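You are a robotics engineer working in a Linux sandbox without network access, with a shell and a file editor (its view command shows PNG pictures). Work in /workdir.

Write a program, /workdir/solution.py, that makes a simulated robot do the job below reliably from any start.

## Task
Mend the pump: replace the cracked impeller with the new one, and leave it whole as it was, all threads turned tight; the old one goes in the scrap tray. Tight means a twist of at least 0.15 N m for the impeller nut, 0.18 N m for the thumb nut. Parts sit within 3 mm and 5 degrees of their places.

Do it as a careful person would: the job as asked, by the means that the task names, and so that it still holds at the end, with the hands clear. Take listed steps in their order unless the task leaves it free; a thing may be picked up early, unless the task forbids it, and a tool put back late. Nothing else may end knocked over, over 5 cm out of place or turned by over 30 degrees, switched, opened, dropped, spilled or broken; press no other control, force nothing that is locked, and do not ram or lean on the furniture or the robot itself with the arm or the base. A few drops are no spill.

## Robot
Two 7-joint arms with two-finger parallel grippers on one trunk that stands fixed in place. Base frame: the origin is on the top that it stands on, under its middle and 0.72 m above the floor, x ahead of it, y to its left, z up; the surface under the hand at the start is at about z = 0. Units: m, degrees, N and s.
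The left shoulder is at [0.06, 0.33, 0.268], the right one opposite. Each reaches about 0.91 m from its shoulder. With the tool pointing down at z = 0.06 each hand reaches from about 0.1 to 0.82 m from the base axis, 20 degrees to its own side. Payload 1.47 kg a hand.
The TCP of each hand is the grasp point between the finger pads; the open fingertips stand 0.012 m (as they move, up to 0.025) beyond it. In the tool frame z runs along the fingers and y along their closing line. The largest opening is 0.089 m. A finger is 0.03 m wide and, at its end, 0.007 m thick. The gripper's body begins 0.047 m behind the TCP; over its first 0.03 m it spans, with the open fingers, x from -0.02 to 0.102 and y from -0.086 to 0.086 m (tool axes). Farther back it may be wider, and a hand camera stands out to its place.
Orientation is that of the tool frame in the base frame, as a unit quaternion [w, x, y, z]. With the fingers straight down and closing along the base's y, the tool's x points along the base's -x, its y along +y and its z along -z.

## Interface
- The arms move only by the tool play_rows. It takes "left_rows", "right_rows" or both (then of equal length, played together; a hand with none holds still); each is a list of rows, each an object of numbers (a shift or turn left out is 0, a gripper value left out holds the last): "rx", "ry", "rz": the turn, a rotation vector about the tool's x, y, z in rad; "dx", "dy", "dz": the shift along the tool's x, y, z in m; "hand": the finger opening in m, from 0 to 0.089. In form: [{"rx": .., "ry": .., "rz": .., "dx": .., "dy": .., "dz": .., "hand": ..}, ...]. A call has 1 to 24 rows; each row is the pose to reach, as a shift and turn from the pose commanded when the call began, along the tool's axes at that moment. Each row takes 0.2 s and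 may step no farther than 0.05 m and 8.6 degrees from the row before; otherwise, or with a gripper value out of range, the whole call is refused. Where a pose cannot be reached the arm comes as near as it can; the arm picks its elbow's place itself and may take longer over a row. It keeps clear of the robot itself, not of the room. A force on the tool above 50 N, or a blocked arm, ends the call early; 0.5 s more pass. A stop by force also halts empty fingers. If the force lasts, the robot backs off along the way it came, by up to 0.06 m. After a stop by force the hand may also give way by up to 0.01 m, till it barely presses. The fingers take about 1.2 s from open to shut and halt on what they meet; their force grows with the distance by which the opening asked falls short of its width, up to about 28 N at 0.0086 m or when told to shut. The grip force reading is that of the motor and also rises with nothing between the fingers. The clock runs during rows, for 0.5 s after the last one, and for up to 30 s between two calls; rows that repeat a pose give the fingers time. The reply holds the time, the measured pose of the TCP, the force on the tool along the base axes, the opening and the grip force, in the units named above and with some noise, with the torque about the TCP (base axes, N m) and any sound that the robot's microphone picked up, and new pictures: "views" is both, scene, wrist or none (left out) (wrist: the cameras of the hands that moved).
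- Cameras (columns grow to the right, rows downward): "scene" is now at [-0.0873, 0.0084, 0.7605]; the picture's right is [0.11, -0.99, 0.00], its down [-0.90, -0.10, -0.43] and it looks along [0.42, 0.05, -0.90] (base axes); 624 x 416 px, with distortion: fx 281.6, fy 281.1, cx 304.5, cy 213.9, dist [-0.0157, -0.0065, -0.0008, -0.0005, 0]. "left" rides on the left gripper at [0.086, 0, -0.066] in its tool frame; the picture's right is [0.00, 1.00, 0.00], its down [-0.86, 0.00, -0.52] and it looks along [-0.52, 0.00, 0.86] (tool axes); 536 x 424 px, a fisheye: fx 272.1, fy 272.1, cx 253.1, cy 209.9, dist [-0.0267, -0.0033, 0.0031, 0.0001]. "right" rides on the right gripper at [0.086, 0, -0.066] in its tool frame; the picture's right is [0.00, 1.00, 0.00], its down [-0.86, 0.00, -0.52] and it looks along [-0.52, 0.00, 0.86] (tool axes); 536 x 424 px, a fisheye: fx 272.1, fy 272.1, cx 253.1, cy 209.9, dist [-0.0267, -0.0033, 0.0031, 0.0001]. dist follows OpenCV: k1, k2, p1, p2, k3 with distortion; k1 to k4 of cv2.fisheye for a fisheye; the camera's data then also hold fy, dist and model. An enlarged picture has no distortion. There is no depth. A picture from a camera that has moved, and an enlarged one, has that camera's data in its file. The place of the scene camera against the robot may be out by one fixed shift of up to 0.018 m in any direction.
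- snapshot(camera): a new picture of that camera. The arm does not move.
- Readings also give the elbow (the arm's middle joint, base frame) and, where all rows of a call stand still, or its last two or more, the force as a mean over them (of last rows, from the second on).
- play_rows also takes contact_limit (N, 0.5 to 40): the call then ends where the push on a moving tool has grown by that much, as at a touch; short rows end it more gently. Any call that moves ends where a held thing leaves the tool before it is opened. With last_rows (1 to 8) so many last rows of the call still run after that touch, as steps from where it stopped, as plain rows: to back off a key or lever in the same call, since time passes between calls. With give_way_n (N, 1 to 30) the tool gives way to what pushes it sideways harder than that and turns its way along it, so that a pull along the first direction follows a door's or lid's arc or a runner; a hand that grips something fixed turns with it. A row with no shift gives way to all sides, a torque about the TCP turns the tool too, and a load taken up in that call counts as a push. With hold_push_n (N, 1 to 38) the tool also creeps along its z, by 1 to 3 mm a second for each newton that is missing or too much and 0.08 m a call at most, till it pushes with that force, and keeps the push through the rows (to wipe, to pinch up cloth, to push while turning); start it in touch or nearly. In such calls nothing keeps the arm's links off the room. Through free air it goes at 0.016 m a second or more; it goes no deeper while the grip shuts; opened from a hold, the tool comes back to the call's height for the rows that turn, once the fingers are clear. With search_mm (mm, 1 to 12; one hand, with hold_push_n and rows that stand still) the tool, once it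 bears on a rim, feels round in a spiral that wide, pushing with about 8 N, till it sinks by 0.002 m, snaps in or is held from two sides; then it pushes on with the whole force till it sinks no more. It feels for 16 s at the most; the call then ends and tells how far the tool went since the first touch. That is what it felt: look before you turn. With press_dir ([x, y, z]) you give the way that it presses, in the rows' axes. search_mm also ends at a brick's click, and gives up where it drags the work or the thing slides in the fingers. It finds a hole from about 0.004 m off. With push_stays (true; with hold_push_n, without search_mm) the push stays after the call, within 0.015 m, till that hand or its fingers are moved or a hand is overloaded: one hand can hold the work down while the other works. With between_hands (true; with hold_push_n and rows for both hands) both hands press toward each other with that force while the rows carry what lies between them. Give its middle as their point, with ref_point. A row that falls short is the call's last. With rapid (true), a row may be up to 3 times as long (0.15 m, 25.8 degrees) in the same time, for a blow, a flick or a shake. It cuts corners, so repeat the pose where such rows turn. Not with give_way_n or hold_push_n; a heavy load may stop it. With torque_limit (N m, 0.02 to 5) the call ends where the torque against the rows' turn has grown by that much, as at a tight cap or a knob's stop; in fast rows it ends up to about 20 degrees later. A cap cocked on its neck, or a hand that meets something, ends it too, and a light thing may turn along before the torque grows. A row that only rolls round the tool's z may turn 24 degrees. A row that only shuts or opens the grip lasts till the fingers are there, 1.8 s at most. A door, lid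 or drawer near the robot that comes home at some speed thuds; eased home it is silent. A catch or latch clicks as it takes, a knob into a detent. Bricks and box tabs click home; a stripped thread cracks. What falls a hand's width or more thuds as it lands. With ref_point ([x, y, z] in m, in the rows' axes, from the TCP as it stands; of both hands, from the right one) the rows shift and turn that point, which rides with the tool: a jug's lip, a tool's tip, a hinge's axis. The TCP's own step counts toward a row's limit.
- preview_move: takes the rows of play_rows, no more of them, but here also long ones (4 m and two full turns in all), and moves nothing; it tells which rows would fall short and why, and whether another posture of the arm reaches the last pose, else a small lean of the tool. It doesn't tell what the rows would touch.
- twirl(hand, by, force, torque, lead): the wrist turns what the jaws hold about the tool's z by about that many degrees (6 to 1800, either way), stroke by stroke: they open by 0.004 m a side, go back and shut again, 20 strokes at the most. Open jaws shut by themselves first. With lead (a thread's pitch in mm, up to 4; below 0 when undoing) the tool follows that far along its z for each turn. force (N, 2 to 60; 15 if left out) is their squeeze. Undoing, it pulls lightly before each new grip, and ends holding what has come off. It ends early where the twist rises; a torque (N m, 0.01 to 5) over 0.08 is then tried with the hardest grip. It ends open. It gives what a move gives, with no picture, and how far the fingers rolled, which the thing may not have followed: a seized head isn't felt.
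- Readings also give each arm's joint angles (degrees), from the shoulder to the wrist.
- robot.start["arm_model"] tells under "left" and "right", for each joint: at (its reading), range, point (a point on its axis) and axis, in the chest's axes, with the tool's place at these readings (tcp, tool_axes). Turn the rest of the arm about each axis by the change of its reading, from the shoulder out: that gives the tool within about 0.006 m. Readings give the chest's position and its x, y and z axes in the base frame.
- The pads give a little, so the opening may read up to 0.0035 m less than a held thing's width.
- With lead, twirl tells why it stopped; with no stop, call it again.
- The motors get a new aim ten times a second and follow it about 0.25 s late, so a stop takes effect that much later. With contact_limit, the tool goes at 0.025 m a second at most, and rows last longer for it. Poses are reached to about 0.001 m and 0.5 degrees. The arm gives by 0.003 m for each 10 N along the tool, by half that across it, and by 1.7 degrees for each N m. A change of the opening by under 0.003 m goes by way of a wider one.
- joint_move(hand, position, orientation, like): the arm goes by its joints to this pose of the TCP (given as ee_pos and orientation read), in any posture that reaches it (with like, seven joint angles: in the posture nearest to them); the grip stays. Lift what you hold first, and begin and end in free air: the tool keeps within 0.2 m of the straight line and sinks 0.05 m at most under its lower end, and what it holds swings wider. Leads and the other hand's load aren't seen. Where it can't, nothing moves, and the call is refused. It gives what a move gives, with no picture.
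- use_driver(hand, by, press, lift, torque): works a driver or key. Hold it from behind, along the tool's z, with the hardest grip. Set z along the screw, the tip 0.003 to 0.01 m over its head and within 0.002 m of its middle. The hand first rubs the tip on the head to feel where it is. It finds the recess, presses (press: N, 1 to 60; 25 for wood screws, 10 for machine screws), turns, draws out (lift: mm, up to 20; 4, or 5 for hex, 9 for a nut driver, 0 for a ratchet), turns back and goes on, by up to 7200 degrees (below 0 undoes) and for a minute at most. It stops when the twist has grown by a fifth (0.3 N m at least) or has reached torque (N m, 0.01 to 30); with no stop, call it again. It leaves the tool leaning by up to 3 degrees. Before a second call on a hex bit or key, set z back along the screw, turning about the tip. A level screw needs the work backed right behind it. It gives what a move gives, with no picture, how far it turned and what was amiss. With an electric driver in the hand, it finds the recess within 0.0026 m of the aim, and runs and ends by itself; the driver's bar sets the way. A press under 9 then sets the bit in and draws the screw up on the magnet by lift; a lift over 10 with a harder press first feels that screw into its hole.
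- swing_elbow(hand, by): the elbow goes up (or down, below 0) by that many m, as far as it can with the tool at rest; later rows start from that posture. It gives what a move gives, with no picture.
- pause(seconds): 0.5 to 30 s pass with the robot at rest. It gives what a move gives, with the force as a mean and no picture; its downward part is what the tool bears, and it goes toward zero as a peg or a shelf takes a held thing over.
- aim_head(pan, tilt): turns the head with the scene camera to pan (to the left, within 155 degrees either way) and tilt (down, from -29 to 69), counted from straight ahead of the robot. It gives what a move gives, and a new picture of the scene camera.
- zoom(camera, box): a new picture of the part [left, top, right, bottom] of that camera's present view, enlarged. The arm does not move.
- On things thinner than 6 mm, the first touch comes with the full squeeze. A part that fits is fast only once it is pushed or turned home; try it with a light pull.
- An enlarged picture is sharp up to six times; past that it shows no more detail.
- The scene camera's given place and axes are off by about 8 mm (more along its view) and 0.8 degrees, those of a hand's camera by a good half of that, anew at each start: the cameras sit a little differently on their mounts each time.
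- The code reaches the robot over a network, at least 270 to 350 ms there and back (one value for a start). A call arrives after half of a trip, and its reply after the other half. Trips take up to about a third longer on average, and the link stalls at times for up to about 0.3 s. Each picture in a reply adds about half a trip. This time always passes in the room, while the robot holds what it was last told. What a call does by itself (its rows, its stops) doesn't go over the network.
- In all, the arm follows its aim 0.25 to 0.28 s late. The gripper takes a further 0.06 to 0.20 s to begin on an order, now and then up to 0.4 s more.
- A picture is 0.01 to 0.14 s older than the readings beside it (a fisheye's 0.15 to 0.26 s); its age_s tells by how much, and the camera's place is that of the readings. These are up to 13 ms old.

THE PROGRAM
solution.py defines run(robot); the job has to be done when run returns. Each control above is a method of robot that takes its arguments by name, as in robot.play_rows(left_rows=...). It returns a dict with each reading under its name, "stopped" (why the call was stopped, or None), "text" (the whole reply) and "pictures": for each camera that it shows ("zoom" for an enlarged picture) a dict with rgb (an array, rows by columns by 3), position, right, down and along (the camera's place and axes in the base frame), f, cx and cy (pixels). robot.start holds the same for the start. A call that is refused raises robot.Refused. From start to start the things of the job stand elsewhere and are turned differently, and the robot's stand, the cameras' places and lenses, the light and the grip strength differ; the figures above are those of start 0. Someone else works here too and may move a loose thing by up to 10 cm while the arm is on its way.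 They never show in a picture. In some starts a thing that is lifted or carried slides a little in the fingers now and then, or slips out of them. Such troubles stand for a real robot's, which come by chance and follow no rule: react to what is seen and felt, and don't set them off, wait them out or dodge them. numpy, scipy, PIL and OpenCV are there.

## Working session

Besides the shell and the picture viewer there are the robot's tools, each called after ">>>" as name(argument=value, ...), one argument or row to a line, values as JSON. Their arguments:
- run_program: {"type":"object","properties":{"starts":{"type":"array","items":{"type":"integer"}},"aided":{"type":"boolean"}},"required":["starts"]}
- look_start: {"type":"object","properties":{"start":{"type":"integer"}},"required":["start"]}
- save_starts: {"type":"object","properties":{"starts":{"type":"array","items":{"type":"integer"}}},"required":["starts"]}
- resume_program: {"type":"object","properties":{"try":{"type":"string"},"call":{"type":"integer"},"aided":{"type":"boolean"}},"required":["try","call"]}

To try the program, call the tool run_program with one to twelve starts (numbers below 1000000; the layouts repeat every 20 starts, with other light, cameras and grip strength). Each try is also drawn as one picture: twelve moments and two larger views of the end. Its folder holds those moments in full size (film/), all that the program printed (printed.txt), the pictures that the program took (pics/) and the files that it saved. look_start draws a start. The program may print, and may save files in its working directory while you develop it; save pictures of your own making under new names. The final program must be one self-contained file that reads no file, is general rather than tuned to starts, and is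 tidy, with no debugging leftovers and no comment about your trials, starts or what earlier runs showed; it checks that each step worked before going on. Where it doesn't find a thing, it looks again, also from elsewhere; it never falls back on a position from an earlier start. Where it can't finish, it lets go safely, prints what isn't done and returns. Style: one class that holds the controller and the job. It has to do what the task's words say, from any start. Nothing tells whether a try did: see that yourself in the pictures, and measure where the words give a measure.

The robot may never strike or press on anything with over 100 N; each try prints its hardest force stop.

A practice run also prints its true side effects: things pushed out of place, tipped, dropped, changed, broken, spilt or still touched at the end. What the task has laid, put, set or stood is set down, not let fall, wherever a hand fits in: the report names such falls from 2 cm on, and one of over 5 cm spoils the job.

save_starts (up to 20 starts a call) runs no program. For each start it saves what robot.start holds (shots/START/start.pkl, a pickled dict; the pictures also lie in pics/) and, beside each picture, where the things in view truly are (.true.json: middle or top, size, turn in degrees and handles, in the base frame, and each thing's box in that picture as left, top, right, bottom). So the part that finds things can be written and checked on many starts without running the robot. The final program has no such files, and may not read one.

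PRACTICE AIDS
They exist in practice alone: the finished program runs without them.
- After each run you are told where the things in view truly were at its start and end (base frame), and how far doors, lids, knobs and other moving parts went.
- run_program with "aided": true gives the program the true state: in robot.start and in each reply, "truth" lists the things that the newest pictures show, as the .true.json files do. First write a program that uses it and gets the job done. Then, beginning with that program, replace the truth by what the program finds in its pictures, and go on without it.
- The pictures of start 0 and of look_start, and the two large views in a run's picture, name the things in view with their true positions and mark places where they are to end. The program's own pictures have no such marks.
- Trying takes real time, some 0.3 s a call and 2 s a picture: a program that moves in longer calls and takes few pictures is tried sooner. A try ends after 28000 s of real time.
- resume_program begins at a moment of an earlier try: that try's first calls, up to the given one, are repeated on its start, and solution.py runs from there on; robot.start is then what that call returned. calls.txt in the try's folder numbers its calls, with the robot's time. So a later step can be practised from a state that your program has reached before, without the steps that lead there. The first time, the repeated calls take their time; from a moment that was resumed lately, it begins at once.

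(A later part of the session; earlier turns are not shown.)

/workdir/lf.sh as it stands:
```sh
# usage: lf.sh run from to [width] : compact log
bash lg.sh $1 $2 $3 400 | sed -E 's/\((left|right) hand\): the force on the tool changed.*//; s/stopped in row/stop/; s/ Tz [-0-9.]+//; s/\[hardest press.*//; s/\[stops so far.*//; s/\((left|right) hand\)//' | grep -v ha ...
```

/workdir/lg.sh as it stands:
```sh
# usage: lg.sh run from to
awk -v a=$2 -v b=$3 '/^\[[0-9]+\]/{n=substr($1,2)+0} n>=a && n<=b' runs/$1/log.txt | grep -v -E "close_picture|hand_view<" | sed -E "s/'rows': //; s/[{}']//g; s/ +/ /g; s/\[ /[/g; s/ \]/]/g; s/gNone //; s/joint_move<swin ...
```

View /workdir/pics/m.png

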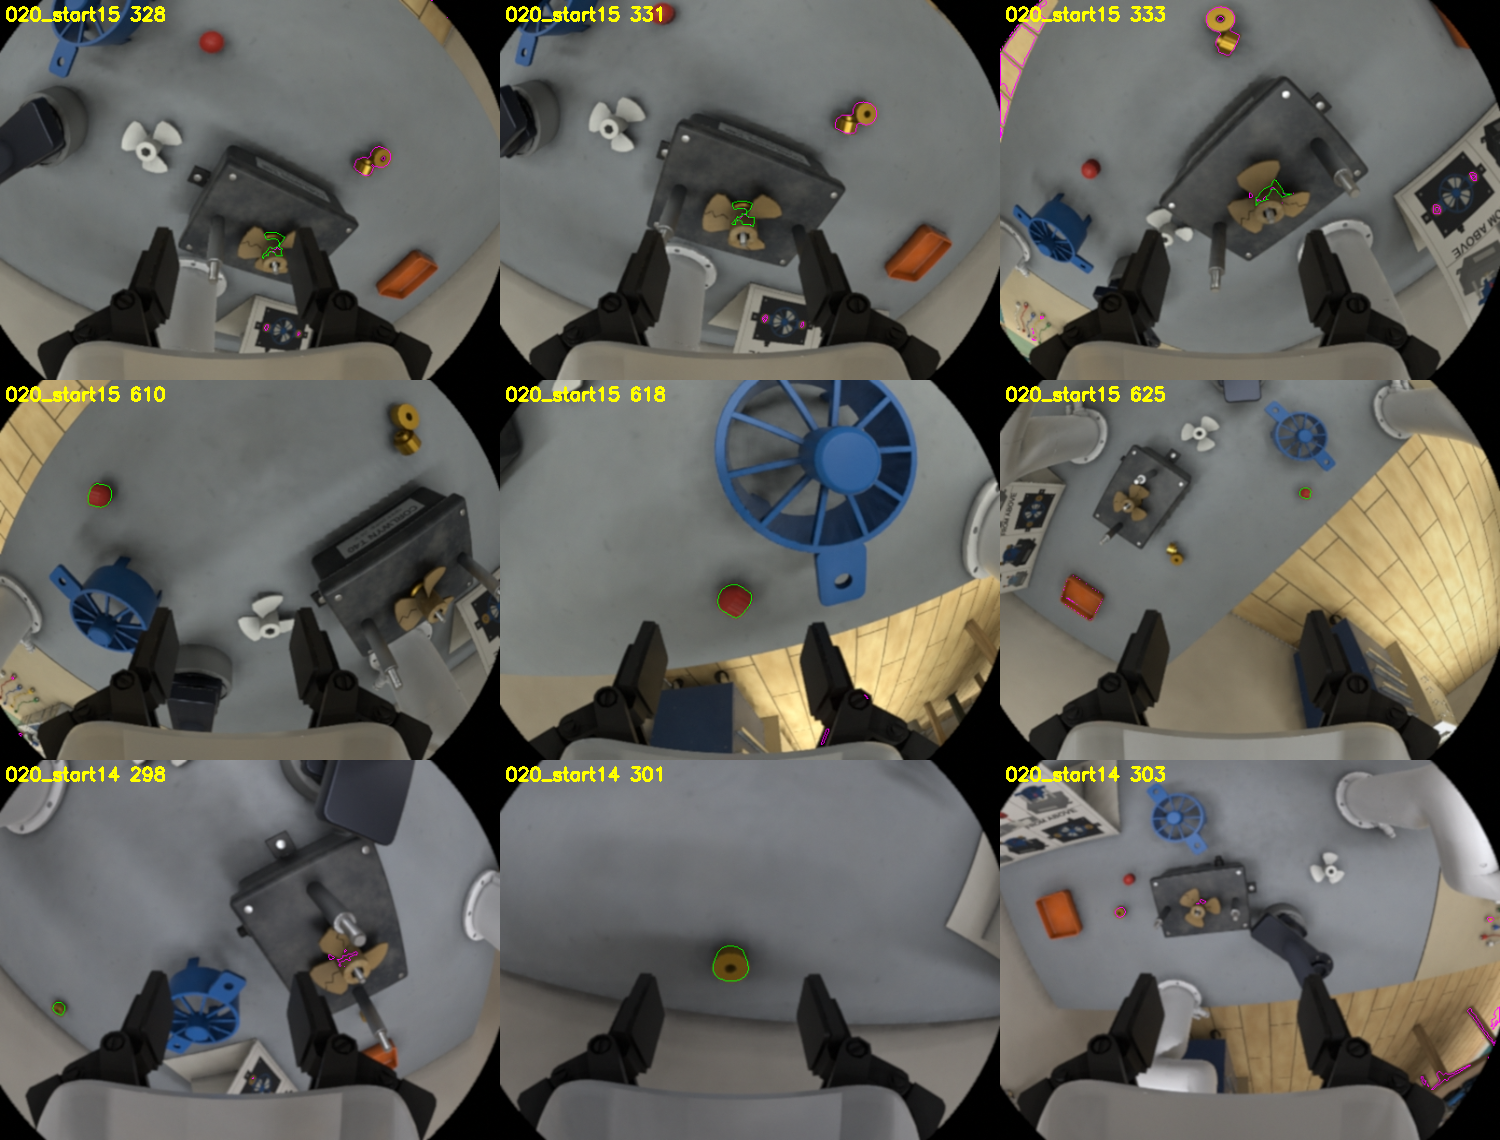

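```bash
cd /workdir && python3 t26.py 020_start8:210:5:2 020_start8:300:5:1 020_start18:274:5:3 020_start17:354:5:1 020_start17:385:5:1 020_start10:355:5:1;  bash lf.sh 020_start17 384 400 130; bash lf.sh 020_start10 346 356 130
```

```text
020_start8 211 251_right [([0.227, 0.08, 0.11], 0.98), ([0.297, 0.08, 0.018], 0.98), ([0.23, 0.249, 0.11], 0.52)]
020_start8 214 254_right [([0.286, 0.174, 0.11], 0.68), ([0.434, -0.014, 0.018], 0.58), ([0.369, 0.248, 0.018], 0.68)]
020_start8 300 350_scene [([0.236, 0.063, 0.11], 0.99), ([0.281, 0.071, 0.018], 0.99), ([-0.025, 0.117, 0.018], 1.0)]
020_start18 275 318_right [([0.074, -0.061, 0.018], 1.0), ([0.175, 0.139, 0.11], 0.53), ([0.195, 0.16, 0.11], 0.46)]
020_start18 280 324_right [([0.08, -0.057, 0.018], 0.98), ([0.051, 0.075, 0.018], 1.0), ([0.036, 0.169, 0.018], 1.0)]
020_start18 282 326_right [([0.084, -0.048, 0.018], 0.99), ([0.176, 0.12, 0.11], 0.21), ([-0.237, -0.051, 0.018], 0.48)]
020_start17 355 406_right [([0.152, 0.173, 0.018], 0.64), ([0.017, -0.029, 0.018], 0.6), ([0.427, 0.016, 0.018], 0.54)]
020_start17 385 438_right [([0.023, 0.09, 0.018], 0.39), ([0.114, 0.097, 0.11], 0.39), ([0.004, 0.103, 0.018], 0.4)]
020_start10 355 405_right [([0.013, -0.099, 0.018], 0.61), ([0.299, 0.069, 0.018], 0.4), ([0.028, 0.111, 0.018], 0.54)]
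[384] 873 JM<travel r [416.7 38.7 313.1] yaw 114 F [1.0,-0.6,-0.4] gap 70.5 q [51 6 -5 94 0 78 -68] 
[386] 876 JM<travel r [444.8 33.5 313.4] yaw 43 F [-0.2,-0.5,0.5] gap 70.5 q [43 9 0 90 0 79 0] 
[388] 880 JM<travel r [448.8 4.9 312.6] yaw -27 F [-0.3,-0.5,-0.1] gap 70.5 q [44 6 -4 95 0 78 67] 
[390] 883 JM<travel r [424. -9.3 313.3] yaw -97 F [0.1,-0.6,0.0] gap 70.5 q [46 1 -4 101 0 77 137] 
[392] 886 JM<travel r [96.7 -117.4 419.7] yaw -40 F [-0.3,0.0,0.2] gap 70.5 q [75 -46 2 122 1 103 117] 
[394] 890 JM<travel r [-99.4 -138.8 198.] yaw -35 F [0.2,-0.7,0.0] gap 70.5 q [124 -45 4 159 3 66 161] 
[395] 894 JM<travel r [-99.2 -138.7 128.6] yaw 130 F [0.2,0.3,-1.0] gap 70.5 q [127 -38 2 167 1 51 -1] 
Trouble in recover new impeller: no clear way there is known
Trouble in recover new impeller: no clear way there is known
Trouble in recover new impeller: no clear way there is known
RESULT new impeller False 78 calls 354 398
STEP toss call 398
Trouble in toss: no clear way there is known
Trouble in toss: no clear way there is known
Trouble in toss: no clear way there is known
STEP lay call 398
Done: lay
STEP toss call 398
Trouble in toss: no clear way there is known
Trouble in toss: no clear way there is known
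Trouble in toss: no clear way there is known
STEP lay call 398
Done: lay
STEP toss call 398
Trouble in toss: no clear way there is known
Trouble in toss: no clear way there is known
Trouble in toss: no clear way there is known
STEP lay call 398
Done: lay
STEP toss call 398
[399] 932 JM<travel r [-99.2 -138.9 138.2] yaw -35 F [-0.5,0.5,-0.2] gap 70.5 q [124 -40 5 166 4 53 161] 
[400] 935 JM<travel r [206.3 -129.4 144.8] yaw -87 F [-0.2,0.5,-0.7] gap 70.5 q [51 -41 2 165 2 55 138] 

[347] 780 JM<travel r [98.8 -86.3 128.1] yaw 17 F [-0.7,0.1,-0.2] gap 82.0 q [79 -39 2 168 1 51 63] 
[349] 783 JM<travel r [86.8 -111.8 128.] yaw -53 F [-0.3,0.1,0.0] gap 82.0 q [80 -48 3 172 3 56 133] 
 LIE 4 impeller 3 foot [74.1 -92.8 30.2] lean 179 head -177 q 0.91 [([0.072,-0.091,0.015],180)]
[351] 787 JM<travel r [73.7 -92.9 97.9] yaw -79 F [0.4,-0.2,-0.1] gap 82.0 q [83 -37 3 172 3 44 163] 
[352] 789 reach_for<rescue 2 g0.089 [0. -0. 0. -0.] r [73.9 -92.7 98.1] yaw -79 F [1.0,-0.7,0.0] gap 88.8 
[353] 792 lift<lower CL: 5,15 [0. 0. 70. -0.] r [73.5 -92.9 42.3] yaw -79 F [-0.2,1.0,-0.3] gap 88.8 stop 14 
Trouble in recover new impeller: the fingers met something on their way to the new impeller
[354] 794 lift<back_off 2 [0. 0. -35. -0.] r [73.5 -93.1 77.1] yaw -79 F [0.0,-0.4,-0.1] gap 88.8 
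[356] 799 JM<travel r [304.1 -39. 419.7] yaw 50 F [-0.1,-0.3,-0.2] gap 88.8 q [51 -16 -1 102 0 94 0] 
```

View /workdir/pics/m.png

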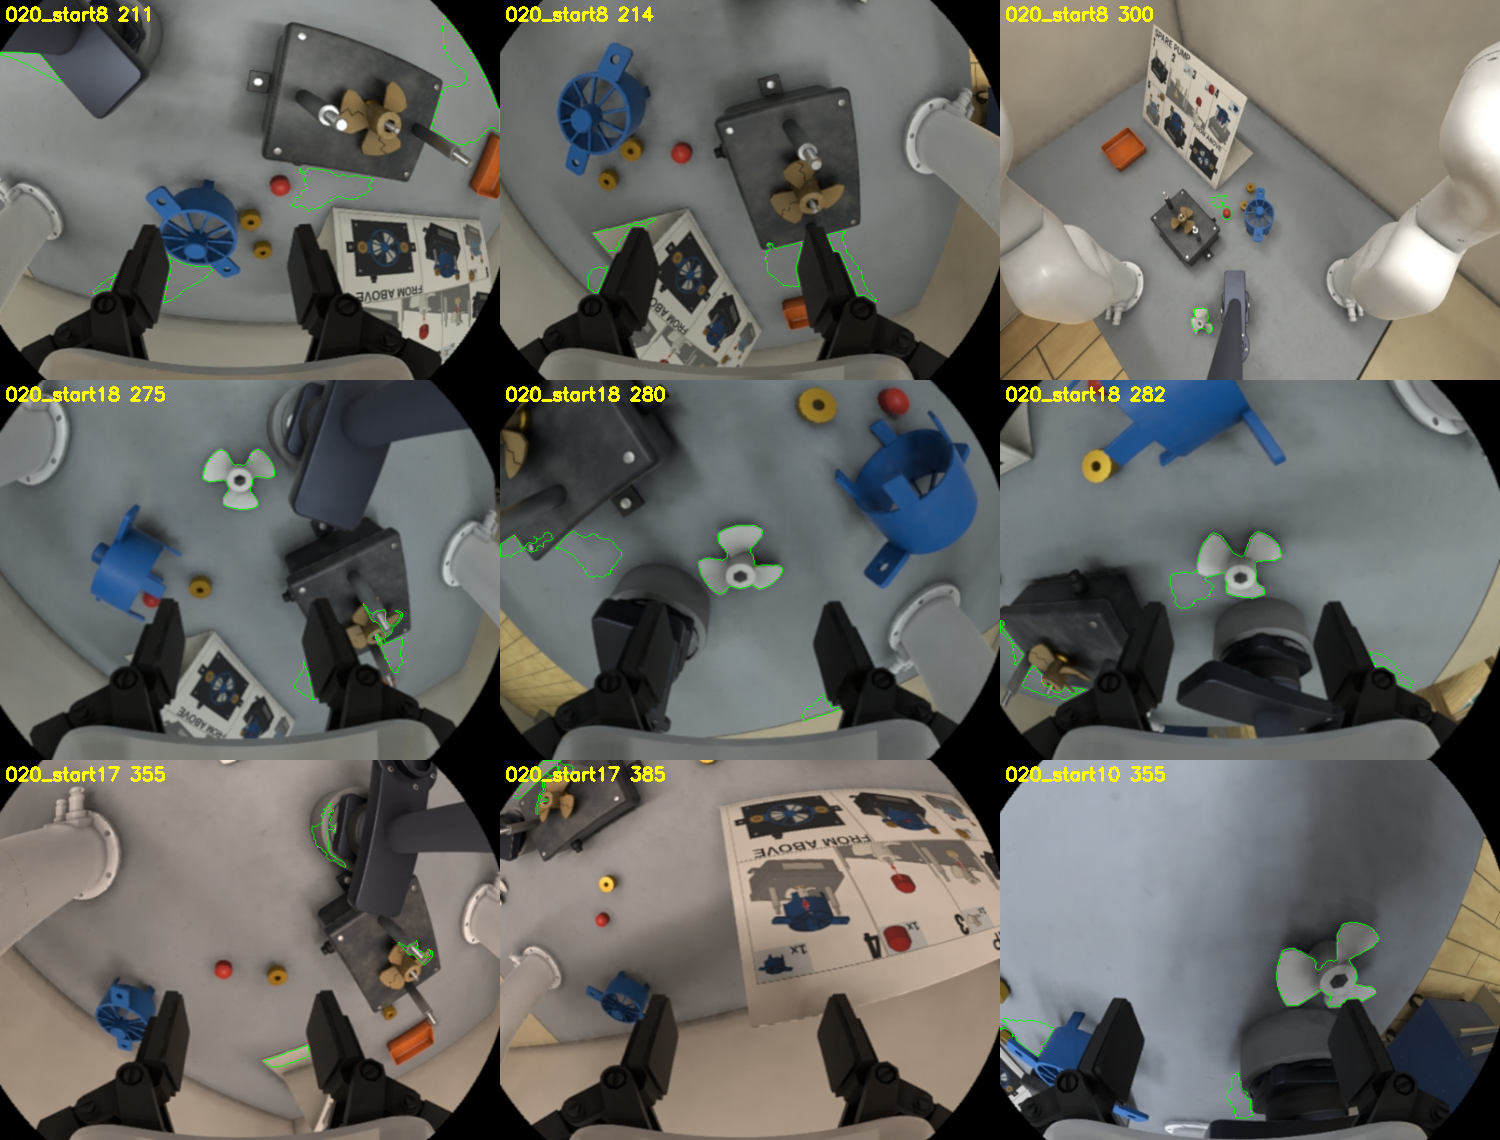

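```bash
cd /workdir && wc -l src/*.py && cat build.sh && cat src/_head.py src/a_geom.py
```

```text
   56 src/_dev.py
   36 src/_exp1.py
   41 src/_exp2.py
   58 src/_head.py
   71 src/a_geom.py
  182 src/b_outline.py
   80 src/c_colour.py
 1103 src/d_class.py
 1627 total
cd /workdir; { cat src/_head.py; for f in a_geom b_outline c_colour d_class; do echo; echo; cat src/$f.py; done; [ "$1" = final ] || cat src/_dev.py; } > solution.py; python3 -c "import solution" && python3 -m pyflakes solution.py 2>/dev/null; wc -l solution.py
"""Mend the pump: swap its cracked impeller for the new one and put the old one in the scrap tray."""
import itertools
import re
from types import SimpleNamespace

import cv2
import numpy as np
from scipy.optimize import least_squares, minimize
from scipy.spatial.transform import Rotation

# The robot. Lengths are in m and angles in degrees.
BASES = {"left": np.array([0.06, 0.33]), "right": np.array([0.06, -0.33])}
SHOULDER_Z, WRIST_ABOVE, WRIST_BEHIND = 0.268, 0.2465, 0.076
LINKS, LINK_BENDS = np.array([0.2977, 0.3512]), np.array([10.16, -12.75])
REACH = (0.212, 0.7)
WRIST_RANGE, WRIST_LIMIT = 150, 165
# Tilts of the hand that stand a fallen part up, and those that lean it away from something close behind it.
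TILTS, LEANS_AWAY = (70, 60, 50), (0, -15, -28)
SHUT, OPEN, WIDE, WIDEST = 0.002, 0.045, 0.07, 0.089
CAMERA_PLACE = np.array([0.086, 0, -0.066])
CAMERA_AXES = np.array([[0, 1, 0], [-0.856, 0, -0.517], [-0.517, 0, 0.856]])
# Upright cylinders that hold the hand and the forearm: x, y, height of the underside over the TCP, radius.
HAND_DISCS = [(0, 0.055, 0.047, 0.026), (0, -0.055, 0.047, 0.026), (0.005, 0, 0.047, 0.026), (0.05, 0, 0.047, 0.022),
              (0.086, 0, 0.047, 0.025), (0, 0, 0.077, 0.045), (0, 0, 0.12, 0.065), (0, 0, 0.22, 0.065)]
ARM_DISCS = np.array([(-0.076, 0.05, 0.19, 0.055), (-0.076, -0.05, 0.19, 0.055), (-0.16, 0, 0.25, 0.07)])
# The same for a finger, without x and with y counted from its pad.
FINGER_DISCS = [(-0.0025, -0.025, 0.016), (0.0125, 0.015, 0.02)]
# The same for a hand that tilts and goes down to the bench, with the distance back along the tool for x.
TILTED_DISCS = [(-0.01, 0, -0.1, 0.035), (0.048, 0.025, -0.116, 0.032), (0.048, -0.025, -0.116, 0.032),
                (0.106, 0, -0.116, 0.045), (0.17, 0, -0.118, 0.048), (0.223, 0, -0.118, 0.05), (0.266, 0, -0.12, 0.05),
                (0.255, 0, -0.077, 0.07), (0.234, 0.065, -0.04, 0.055), (0.234, -0.065, -0.04, 0.055)]

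# The parts: finger gap on it, TCP's depth over its foot, height, height of the face that places it,
# radius of its footprint and of all of it, width of its coloured patch, rise of its foot as it first
# meets its shaft or stud, the least share of its outline that a picture has to show and how much too low
# that may seem, its symmetry, and the turn from one square grip on it to the next (0 where it is round).
SHAPES = {
    "thumb nut": dict(width=0.027, depth=0.027, height=0.019, face=0.019, radius=0.015, extent=0.018,
                      patch=0.031, entry=0.008, match=0.5, sink=0.0033, period=1, grips=0),
    "cap nut": dict(width=0.024, depth=0.028, height=0.021, face=0.012, radius=0.014, extent=0.016,
                    patch=0.026, entry=0.007, match=0.5, sink=0.005, period=1, grips=0),
    "impeller": dict(width=0.023, depth=0.044, height=0.03, face=0.03, radius=0.038, extent=0.04,
                     patch=0.07, entry=0.04, match=0.4, sink=0.006, period=120, grips=60),
    "guard": dict(width=0.024, depth=0.094, height=0.087, face=0.067, radius=0.048, extent=0.075,
                  patch=0.115, entry=0.023, match=0.35, sink=0.007, period=180, grips=180),
    "tray": dict(depth=0.11, height=0.03, radius=0.08, extent=0.085, patch=0.135, period=90, grips=0),
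}
PUMP_TOP, STUD_OFFSET, STUD_NUT_TOP, GUARD_WALL, TRAY_FLOOR = 0.073, 0.063, 0.159, 0.043, 0.004
MOST_TURNS, SEATED_TWIST, MOST_TWIST = 13, 0.08, 0.4
AT_REST = ("pump", "bench", "unsure")
TRIES = 12

# The map of the bench, and the heights taken for a narrow and a wide unseen patch and for what is beyond the rim.
CELL = 0.005
GRID = np.stack(np.meshgrid(np.arange(-0.4, 1, CELL), np.arange(-0.95, 0.95, CELL), [0], indexing="ij"), -1)[:, :, 0]
LOW, TALL, WALL = 0.04, 0.28, 9.0
# Close round the arms' bases and behind them, there is no wall beyond the rim.
NO_WALL = (GRID[..., 0] < 0.15) | (np.linalg.norm(np.abs(GRID[..., :2]) - BASES["left"], axis=-1) < 0.2)
def wrap(angle, period=360):
    """The angle brought to within half a period of zero."""
    return (angle + period / 2) % period - period / 2


def unit(heading):
    return np.array([np.cos(np.radians(heading)), np.sin(np.radians(heading))])


def heading_of(vector):
    return float(np.degrees(np.arctan2(vector[1], vector[0])))


def lean_of(axis):
    return float(np.degrees(np.arccos(np.clip(axis[2], -1, 1))))


def turned(rotation_vector):
    return Rotation.from_rotvec(rotation_vector, degrees=True).as_matrix()


def project(view, points):
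    """Pixel columns and rows of points given in the base frame."""
    x, y, z = np.moveaxis((np.asarray(points) - view["position"]) @ view["axes"], -1, 0)
    z = np.maximum(z, 1e-3)
    a, b = x / z, y / z
    k = view.get("dist")
    if view.get("model") == "fisheye":
        r = np.hypot(a, b) + 1e-12
        t = np.arctan(r)
        scale = t * (1 + k[0] * t**2 + k[1] * t**4 + k[2] * t**6 + k[3] * t**8) / r
        a, b = a * scale, b * scale
    elif k is not None:
        a, b = np.clip(a, -1.6, 1.6), np.clip(b, -1.2, 1.2)
        r2 = a * a + b * b
        scale = 1 + k[0] * r2 + k[1] * r2**2 + k[4] * r2**3
        a, b = (a * scale + 2 * k[2] * a * b + k[3] * (r2 + 2 * a * a),
                b * scale + 2 * k[3] * a * b + k[2] * (r2 + 2 * b * b))
    return np.stack([view["cx"] + view["f"] * a, view["cy"] + view["fy"] * b], -1)


def rays_through(view, pixels):
    pixels = np.asarray(pixels, float)
    lens = np.array([[view["f"], 0, view["cx"]], [0, view["fy"], view["cy"]], [0, 0, 1]])
    undistort = cv2.fisheye.undistortPoints if view.get("model") == "fisheye" else cv2.undistortPoints
    flat = undistort(pixels.reshape(-1, 1, 2), lens, np.array(view.get("dist", [0] * 5), float))
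    return flat.reshape(pixels.shape) @ view["axes"][:, :2].T + view["axes"][:, 2]


def on_plane(view, pixels, z):
    """Where the rays through pixels meet the level plane at height z."""
    rays = rays_through(view, pixels)
    return view["position"] + rays * (z - view["position"][2]) / np.minimum(rays[..., 2:], -1e-3)


def meeting_point(views, pixels):
    """The point nearest to the rays through one pixel of each view."""
    across = [np.eye(3) - np.outer(ray, ray) / (ray @ ray) for ray in map(rays_through, views, pixels)]
    return np.linalg.solve(sum(across), sum(matrix @ view["position"] for matrix, view in zip(across, views)))


def sample(image, pixels):
    """Picture values at an array of pixels; zero outside the picture."""
    grid = pixels.reshape(-1, pixels.shape[-2], 2).astype(np.float32)
    return cv2.remap(image, grid, None, cv2.INTER_LINEAR).reshape(pixels.shape[:-1] + image.shape[2:])


def centroid(shape):
    """The middle of a polygon, or of what is drawn on a canvas."""
    moments = cv2.moments(shape)
    return np.array([moments["m10"], moments["m01"]]) / max(moments["m00"], 1e-12)
```

```bash
cd /workdir && cat src/b_outline.py src/c_colour.py
```

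```text
def arc(radius, z, middle=0, span=360, x=0):
    angles = np.linspace(middle - span / 2, middle + span / 2, int(span / 10) + 1)
    return np.column_stack([(radius * unit(angles)).T + [x, 0], np.full(len(angles), z)])


def chain(corners, pieces):
    return [np.linspace(a, b, pieces + 3)[1:-1] for a, b in zip(corners[:-1], corners[1:])]


def lathed(profile):
    """Points of a convex turned shape, given as (radius, z) pairs."""
    return np.concatenate([arc(radius, z) for radius, z in profile])


def blades():
    """For each blade of an impeller, its two sides and its rim."""
    t = np.linspace(-1, 1, 9)
    edges = [*chain([[12, 8.9, 16], [25, 17.9, 15.4]], 5), *chain([[12, -8.9, 3], [25, -17.9, 3.6]], 5),
             np.column_stack([36.2 - 3.2 * t * t, 15 * t, 9.5 + 4.1 * t])]
    return [[edge @ turned([0, 0, angle]) for edge in edges] for angle in (0, 120, 240)]


def solid(shape):
    """A part as convex pieces, in mm in its own frame."""
    if shape == "thumb nut":
        return [lathed([(13.8, 5.5), (13.8, 19)]), lathed([(8, 0), (8, 6)])]
    if shape == "cap nut":
        return [lathed([(12.5, 0), (12.5, 12), (9.8, 17), (6.6, 19.5), (3, 21)])]
    if shape == "tray":
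        return [np.array(list(itertools.product((-58, 58), (-58, 58), (0, 30))))]
    if shape == "impeller":
        return [lathed([(11.7, 0), (11.7, 30)])] + [np.vstack([*edges, [0, 0, 9.5]]) for edges in blades()]
    legs = [np.vstack([arc(radius, z, angle, 16) for radius in (41, 45) for z in (0, 20)])
            for angle in range(45, 360, 90)]
    return [lathed([(45, 20), (45, 67)]), lathed([(12, 67), (12, 87)]), *legs,
            np.array(list(itertools.product((-77, 77), (-13, 13), (63, 67))))]


def silhouette(points, eye):
    """The contour of a convex piece, seen from an eye above it."""
    shadow = (points[:, :2] - eye[:2]) / (eye[2] - points[:, 2:])
    order = cv2.convexHull(shadow.astype(np.float32), returnPoints=False)[:, 0]
    return points[np.r_[order, order[0]]]


def outline(shape, eye):
    """Edges of a part seen from the eye, in mm in its own frame: the round ones, and those that show its turn."""
    front = heading_of(eye)
    if shape == "thumb nut":
        return [silhouette(solid(shape)[0], eye), arc(13.8, 19, front, 160), arc(4.5, 19)], []
    if shape == "cap nut":
        return [silhouette(solid(shape)[0], eye), arc(11.6, 12, front, 140)], []
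    if shape == "impeller":
        bore = chain([[*(6.2 * unit(a)), 30] for a in range(0, 361, 60)], 6)
        return [arc(11.7, 30), arc(5.7, 30)], sum(blades(), bore)
    ears = [arc(5, 67, x=63), *chain([[48, 13, 67], [73, 13, 67]], 8), *chain([[48, -13, 67], [73, -13, 67]], 8),
            *chain([[77, -9, 67], [77, 9, 67]], 6)]
    return [arc(45, 67), arc(41, 67), arc(11, 86.5)], ears + [line * [-1, 1, 1] for line in ears]


def placed(pose, points):
    """Points of a part in the base frame; a pose is x, y, z, turn and the leans about x and y."""
    return points @ (turned([pose[4], pose[5], 0]) @ turned([0, 0, pose[3]])).T + pose[:3]


def edge_pieces(lines):
    return np.concatenate([np.stack([line[:-1], line[1:]], 1) for line in lines]) / 1000


def edge_pixels(view, pieces):
    """Middles and normals of edge pieces in the picture."""
    ends = project(view, pieces)
    along = ends[..., 1, :] - ends[..., 0, :]
    along /= np.linalg.norm(along, axis=-1, keepdims=True) + 1e-9
    return ends.mean(-2), along[..., ::-1] * [1, -1]


def contrast(image, pixels, normals, width):
    """How much the colour changes across each pixel along its normal."""
    a, b = sample(image, pixels + width * normals), sample(image, pixels - width * normals)
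    inside = (np.abs(pixels / image.shape[1::-1] - 0.5) < 0.5 - (width + 2) / image.shape[0]).all(-1)
    return np.linalg.norm(a - b, axis=-1) * inside


def fit_outline(view, shape, guess, reach, sweep):
    """Lay a part's outline on the edges of a close picture.

    The place is sought within reach of the guess and the turn within sweep of it. Returns the
    pose and the share of the outline that lies on an edge.
    """
    pose = np.array([*guess, 0, 0], float)
    mm = view["f"] / max((pose[:3] - view["position"]) @ view["axes"][:, 2], 0.05) / 1000
    tones = np.log(view["rgb"].astype(np.float32) + 25)

    def edges():
        eye = (view["position"] - pose[:3]) @ (placed(pose, np.eye(3)) - pose[:3]).T
        return outline(shape, eye * 1000)

    soft = cv2.GaussianBlur(tones, (0, 0), max(0.35 * mm, 1))

    def best(candidates):
        pixels, normals = edge_pixels(view, candidates)
        return np.argmax(np.tanh(contrast(soft, pixels, normals, max(0.6 * mm, 1.5)) / 0.4).mean(-1))

    steps = np.arange(-reach, reach + 1e-4, 0.001)
    shifts = np.array([[x, y, 0] for x in steps for y in steps])
    round_edges, marks = edges()
    pose[:3] += shifts[best(placed(pose, edge_pieces(round_edges)) + shifts[:, None, None])]
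    if marks:
        turns = np.arange(-sweep, sweep + 0.5)
        pose[3] += turns[best(np.array([placed(pose + [0, 0, 0, t, 0, 0], edge_pieces(marks)) for t in turns]))]

    sharp = cv2.GaussianBlur(tones, (0, 0), max(0.1 * mm, 0.8))
    scale = np.array([0.001, 0.001, 0.001, bool(marks), 1, 1])
    for window in (1.5, 1.0, 0.7, 0.7):
        round_edges, marks = edges()
        pieces = edge_pieces(round_edges[:1 if shape == "impeller" else None] + marks)
        pixels, normals = edge_pixels(view, placed(pose, pieces))
        offsets = np.linspace(-1, 1, 31) * max(window * mm, 3)
        strength = contrast(sharp, pixels[:, None] + offsets[:, None] * normals[:, None], normals[:, None],
                            max(0.15 * mm, 1))
        peak = strength.argmax(1)
        weight = np.tanh(strength.max(1) / 0.3) * (peak > 0) * (peak < 30)
        found = pixels + offsets[peak, None] * normals

        def misses(change):
            moved = project(view, placed(pose + change * scale, pieces)).mean(1)
            return ((moved - found) * normals).sum(1) / mm

        change = least_squares(lambda c: np.r_[weight * misses(c), 0.02 * c], np.zeros(6),
                               loss="soft_l1", f_scale=0.1).x
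        on_edge = (np.abs(misses(change)) < max(0.35, 1.2 / mm)) & (weight > 0.25)
        pose = pose + change * scale
    return pose, on_edge.mean()


def fit_solid(seen, shape, floors, slack):
    """How a part lies, from its coloured patch in several views; within slack of a floor, it rests on that.

    Returns the middle of its foot, its axes, and how well that fits.
    """
    centre = np.array([0, 0, SHAPES[shape]["height"] / 2])
    pieces = [piece / 1000 - centre for piece in solid(shape)]
    views = [patch.view for patch in seen]
    place = meeting_point(views, [patch.pixel for patch in seen])
    scales = [40 / np.ptp(patch.contour, axis=0).max() for patch in seen]

    def drawn(polygons, middle, scale):
        canvas = np.zeros((64, 64), np.uint8)
        for polygon in polygons:
            corners = np.rint(16 * ((polygon - middle) * scale + 32)).astype(np.int32)
            cv2.fillPoly(canvas, [corners], 255, cv2.LINE_AA, 4)
        return canvas

    masks = [drawn([patch.contour], patch.pixel, scale) for patch, scale in zip(seen, scales)]

    def compare(angles):
        axes = Rotation.from_euler("ZYZ", angles, degrees=True).as_matrix()
        overlaps, pixels = [], []
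        for patch, scale, mask in zip(seen, scales, masks):
            hulls = [cv2.convexHull(project(patch.view, piece @ axes.T + place).astype(np.float32)) for piece in pieces]
            rough = drawn(hulls, patch.pixel, scale)
            shift = (centroid(rough) - 32) / scale
            model = drawn(hulls, patch.pixel + shift, scale * np.sqrt(mask.sum() / (rough.sum() + 1)).clip(0.88, 1.05))
            overlaps.append(np.minimum(model, mask).sum() / np.maximum(model, mask).sum())
            pixels.append(project(patch.view, place) - shift)
        middle = meeting_point(views, pixels)
        hovering = min(middle[2] + (np.vstack(pieces) @ axes[2]).min() - np.array(floors), key=abs)
        middle[2] -= hovering * (abs(hovering) < slack)
        unlikely = 0.05 * min((hovering / slack)**2, 1) + 0.02 * min(abs(wrap(angles[1], 90)) / 20, 1)
        return middle - axes @ centre, axes, np.mean(overlaps) - unlikely, overlaps

    def misfit(angles):
        return -compare(angles)[2]

    starts = [min(itertools.product(range(0, 360, 20), [lean], range(0, SHAPES[shape]["period"], 20)), key=misfit)
              for lean in np.linspace(0, 180, 9)]
    fits = [minimize(misfit, start, method="Nelder-Mead",
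                     options=dict(initial_simplex=start + 10 * np.eye(4, 3), xatol=0.5, maxfev=80)) for start in starts]
    foot, axes, score, overlaps = compare(min(fits, key=lambda fit: fit.fun).x)
    unhidden = [patch for patch, overlap in zip(seen, overlaps) if overlap > min(*overlaps, 0.84)]
    return fit_solid(unhidden, shape, floors, slack) if 2 <= len(unhidden) < len(seen) else (foot, axes, score)
def tones(view):
    """Log brightness, red against green, and blue against green, for each pixel."""
    red, green, blue = cv2.split(np.log(cv2.GaussianBlur(view["rgb"].astype(np.float32), (0, 0), 0.8) + 4))
    return cv2.merge([(red + green + blue) / 3, red - green, blue - green])


def coloured(tone, colour):
    """Which pixels have the colour; their tones are counted from those of the bench."""
    light, red, blue = np.moveaxis(tone, -1, 0)
    if colour == "bench":
        return (np.abs(blue - red) < 0.065) & (np.abs(blue + red) < 0.05) & (light > -0.9) & (light < 0.35)
    if colour == "white":
        return (np.abs(red - 0.03) < 0.11) & (np.abs(blue + 0.04) < 0.12)
    if colour == "blue":
        return (red < -0.2) & (blue > 0.22)
    if colour == "brass":
        return (blue < np.where(light > 0.3, -0.25, -0.48)) & (red > -0.12) & (red < 0.42)
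    if colour == "red":
        return (red > 0.55) & (blue > -0.45)
    if colour == "tan":
        return (np.abs(red - 0.22) < 0.13) & (np.abs(blue + 0.38) < 0.18)
    return (red > 0.47) & (blue < -0.25)


def disc(radius):
    return cv2.getStructuringElement(cv2.MORPH_ELLIPSE, (2 * radius + 1,) * 2)


def over_surround(values, span):
    """By how much each pixel's value exceeds the usual one round it, for values within span of zero."""
    steps = np.clip(128 + 128 * values / span, 0, 255).astype(np.uint8)
    return values - (cv2.medianBlur(steps, 131) - 127.5) * span / 128


def patches(view, colour, z, width):
    """Patches of the colour that suit a thing of that width at height z, with the share of bench round each."""
    tone = view["tone"]
    core = coloured(tone, colour)
    masks = [core]
    if colour == "white":
        # Only its lit faces are brighter than the bench; the others are merely a little warmer.
        warmth = over_surround(cv2.GaussianBlur(tone[..., 1] - tone[..., 2], (0, 0), 1), 0.25)
        shaded = core & (warmth > 0.045) & (tone[..., 0] > -0.6)
        core = core & (over_surround(tone[..., 0], 1.5) > 0.17) & (tone[..., 0] > -0.08)
        masks = [core | shaded, core]
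    bench = coloured(tone, "bench")
    found = []
    for mask in masks:
        mask = cv2.morphologyEx(mask.astype(np.uint8), cv2.MORPH_CLOSE, disc(2))
        for contour in cv2.findContours(mask, cv2.RETR_EXTERNAL, cv2.CHAIN_APPROX_NONE)[0]:
            rim = cv2.convexHull(on_plane(view, contour, z)[..., :2].astype(np.float32))
            place = np.array([*centroid(rim), z])
            if (0.4 < cv2.contourArea(rim) / (np.pi / 4 * width**2) < 2.6
                    and all(np.linalg.norm(place - other.place) > width / 3 for other in found)):
                patch = cv2.drawContours(np.zeros_like(mask), [contour], 0, 1, -1)
                surround = cv2.dilate(patch, disc(9)) > cv2.dilate(patch, disc(4))
                if core[patch > 0].mean() > 0.25:
                    found.append(SimpleNamespace(view=view, contour=contour[:, 0], pixel=centroid(contour),
                                                 place=place, on_bench=bench[surround].mean()))
    return found


def three_bladed(patch):
    """Whether the brightness rises and falls three times round a point near the patch's middle."""
    angles = np.arange(0, 360, 10)
    steps = np.arange(-0.012, 0.013, 0.003)
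    ring = np.column_stack([(0.026 * unit(angles)).T + patch.place[:2], np.full(len(angles), 0.01)])
    light = sample(patch.view["tone"], project(patch.view, [ring + [x, y, 0] for x in steps for y in steps]))[..., 0]
    swing = np.abs((light * np.exp(3j * np.radians(angles))).mean(1))
    return bool(np.any((2 * swing**2 > 0.5 * light.var(1)) & (swing > 0.07)))


def pump_in(view):
    """The places of the two thumb nuts with the guard between them, or None."""
    nuts = [patch.place[:2] for patch in patches(view, "brass", 0.155, 0.029)]
    guards = [patch.place[:2] for patch in patches(view, "blue", 0.13, 0.11)]
    pairs = [(abs(np.linalg.norm(a - b) - 0.126) + np.linalg.norm((a + b) / 2 - guard) / 2, a, b)
             for i, a in enumerate(nuts) for b in nuts[:i] for guard in guards]
    miss, a, b = min(pairs, key=lambda pair: pair[0], default=(1, None, None))
    return np.array([a, b]) if miss < 0.02 else None
```

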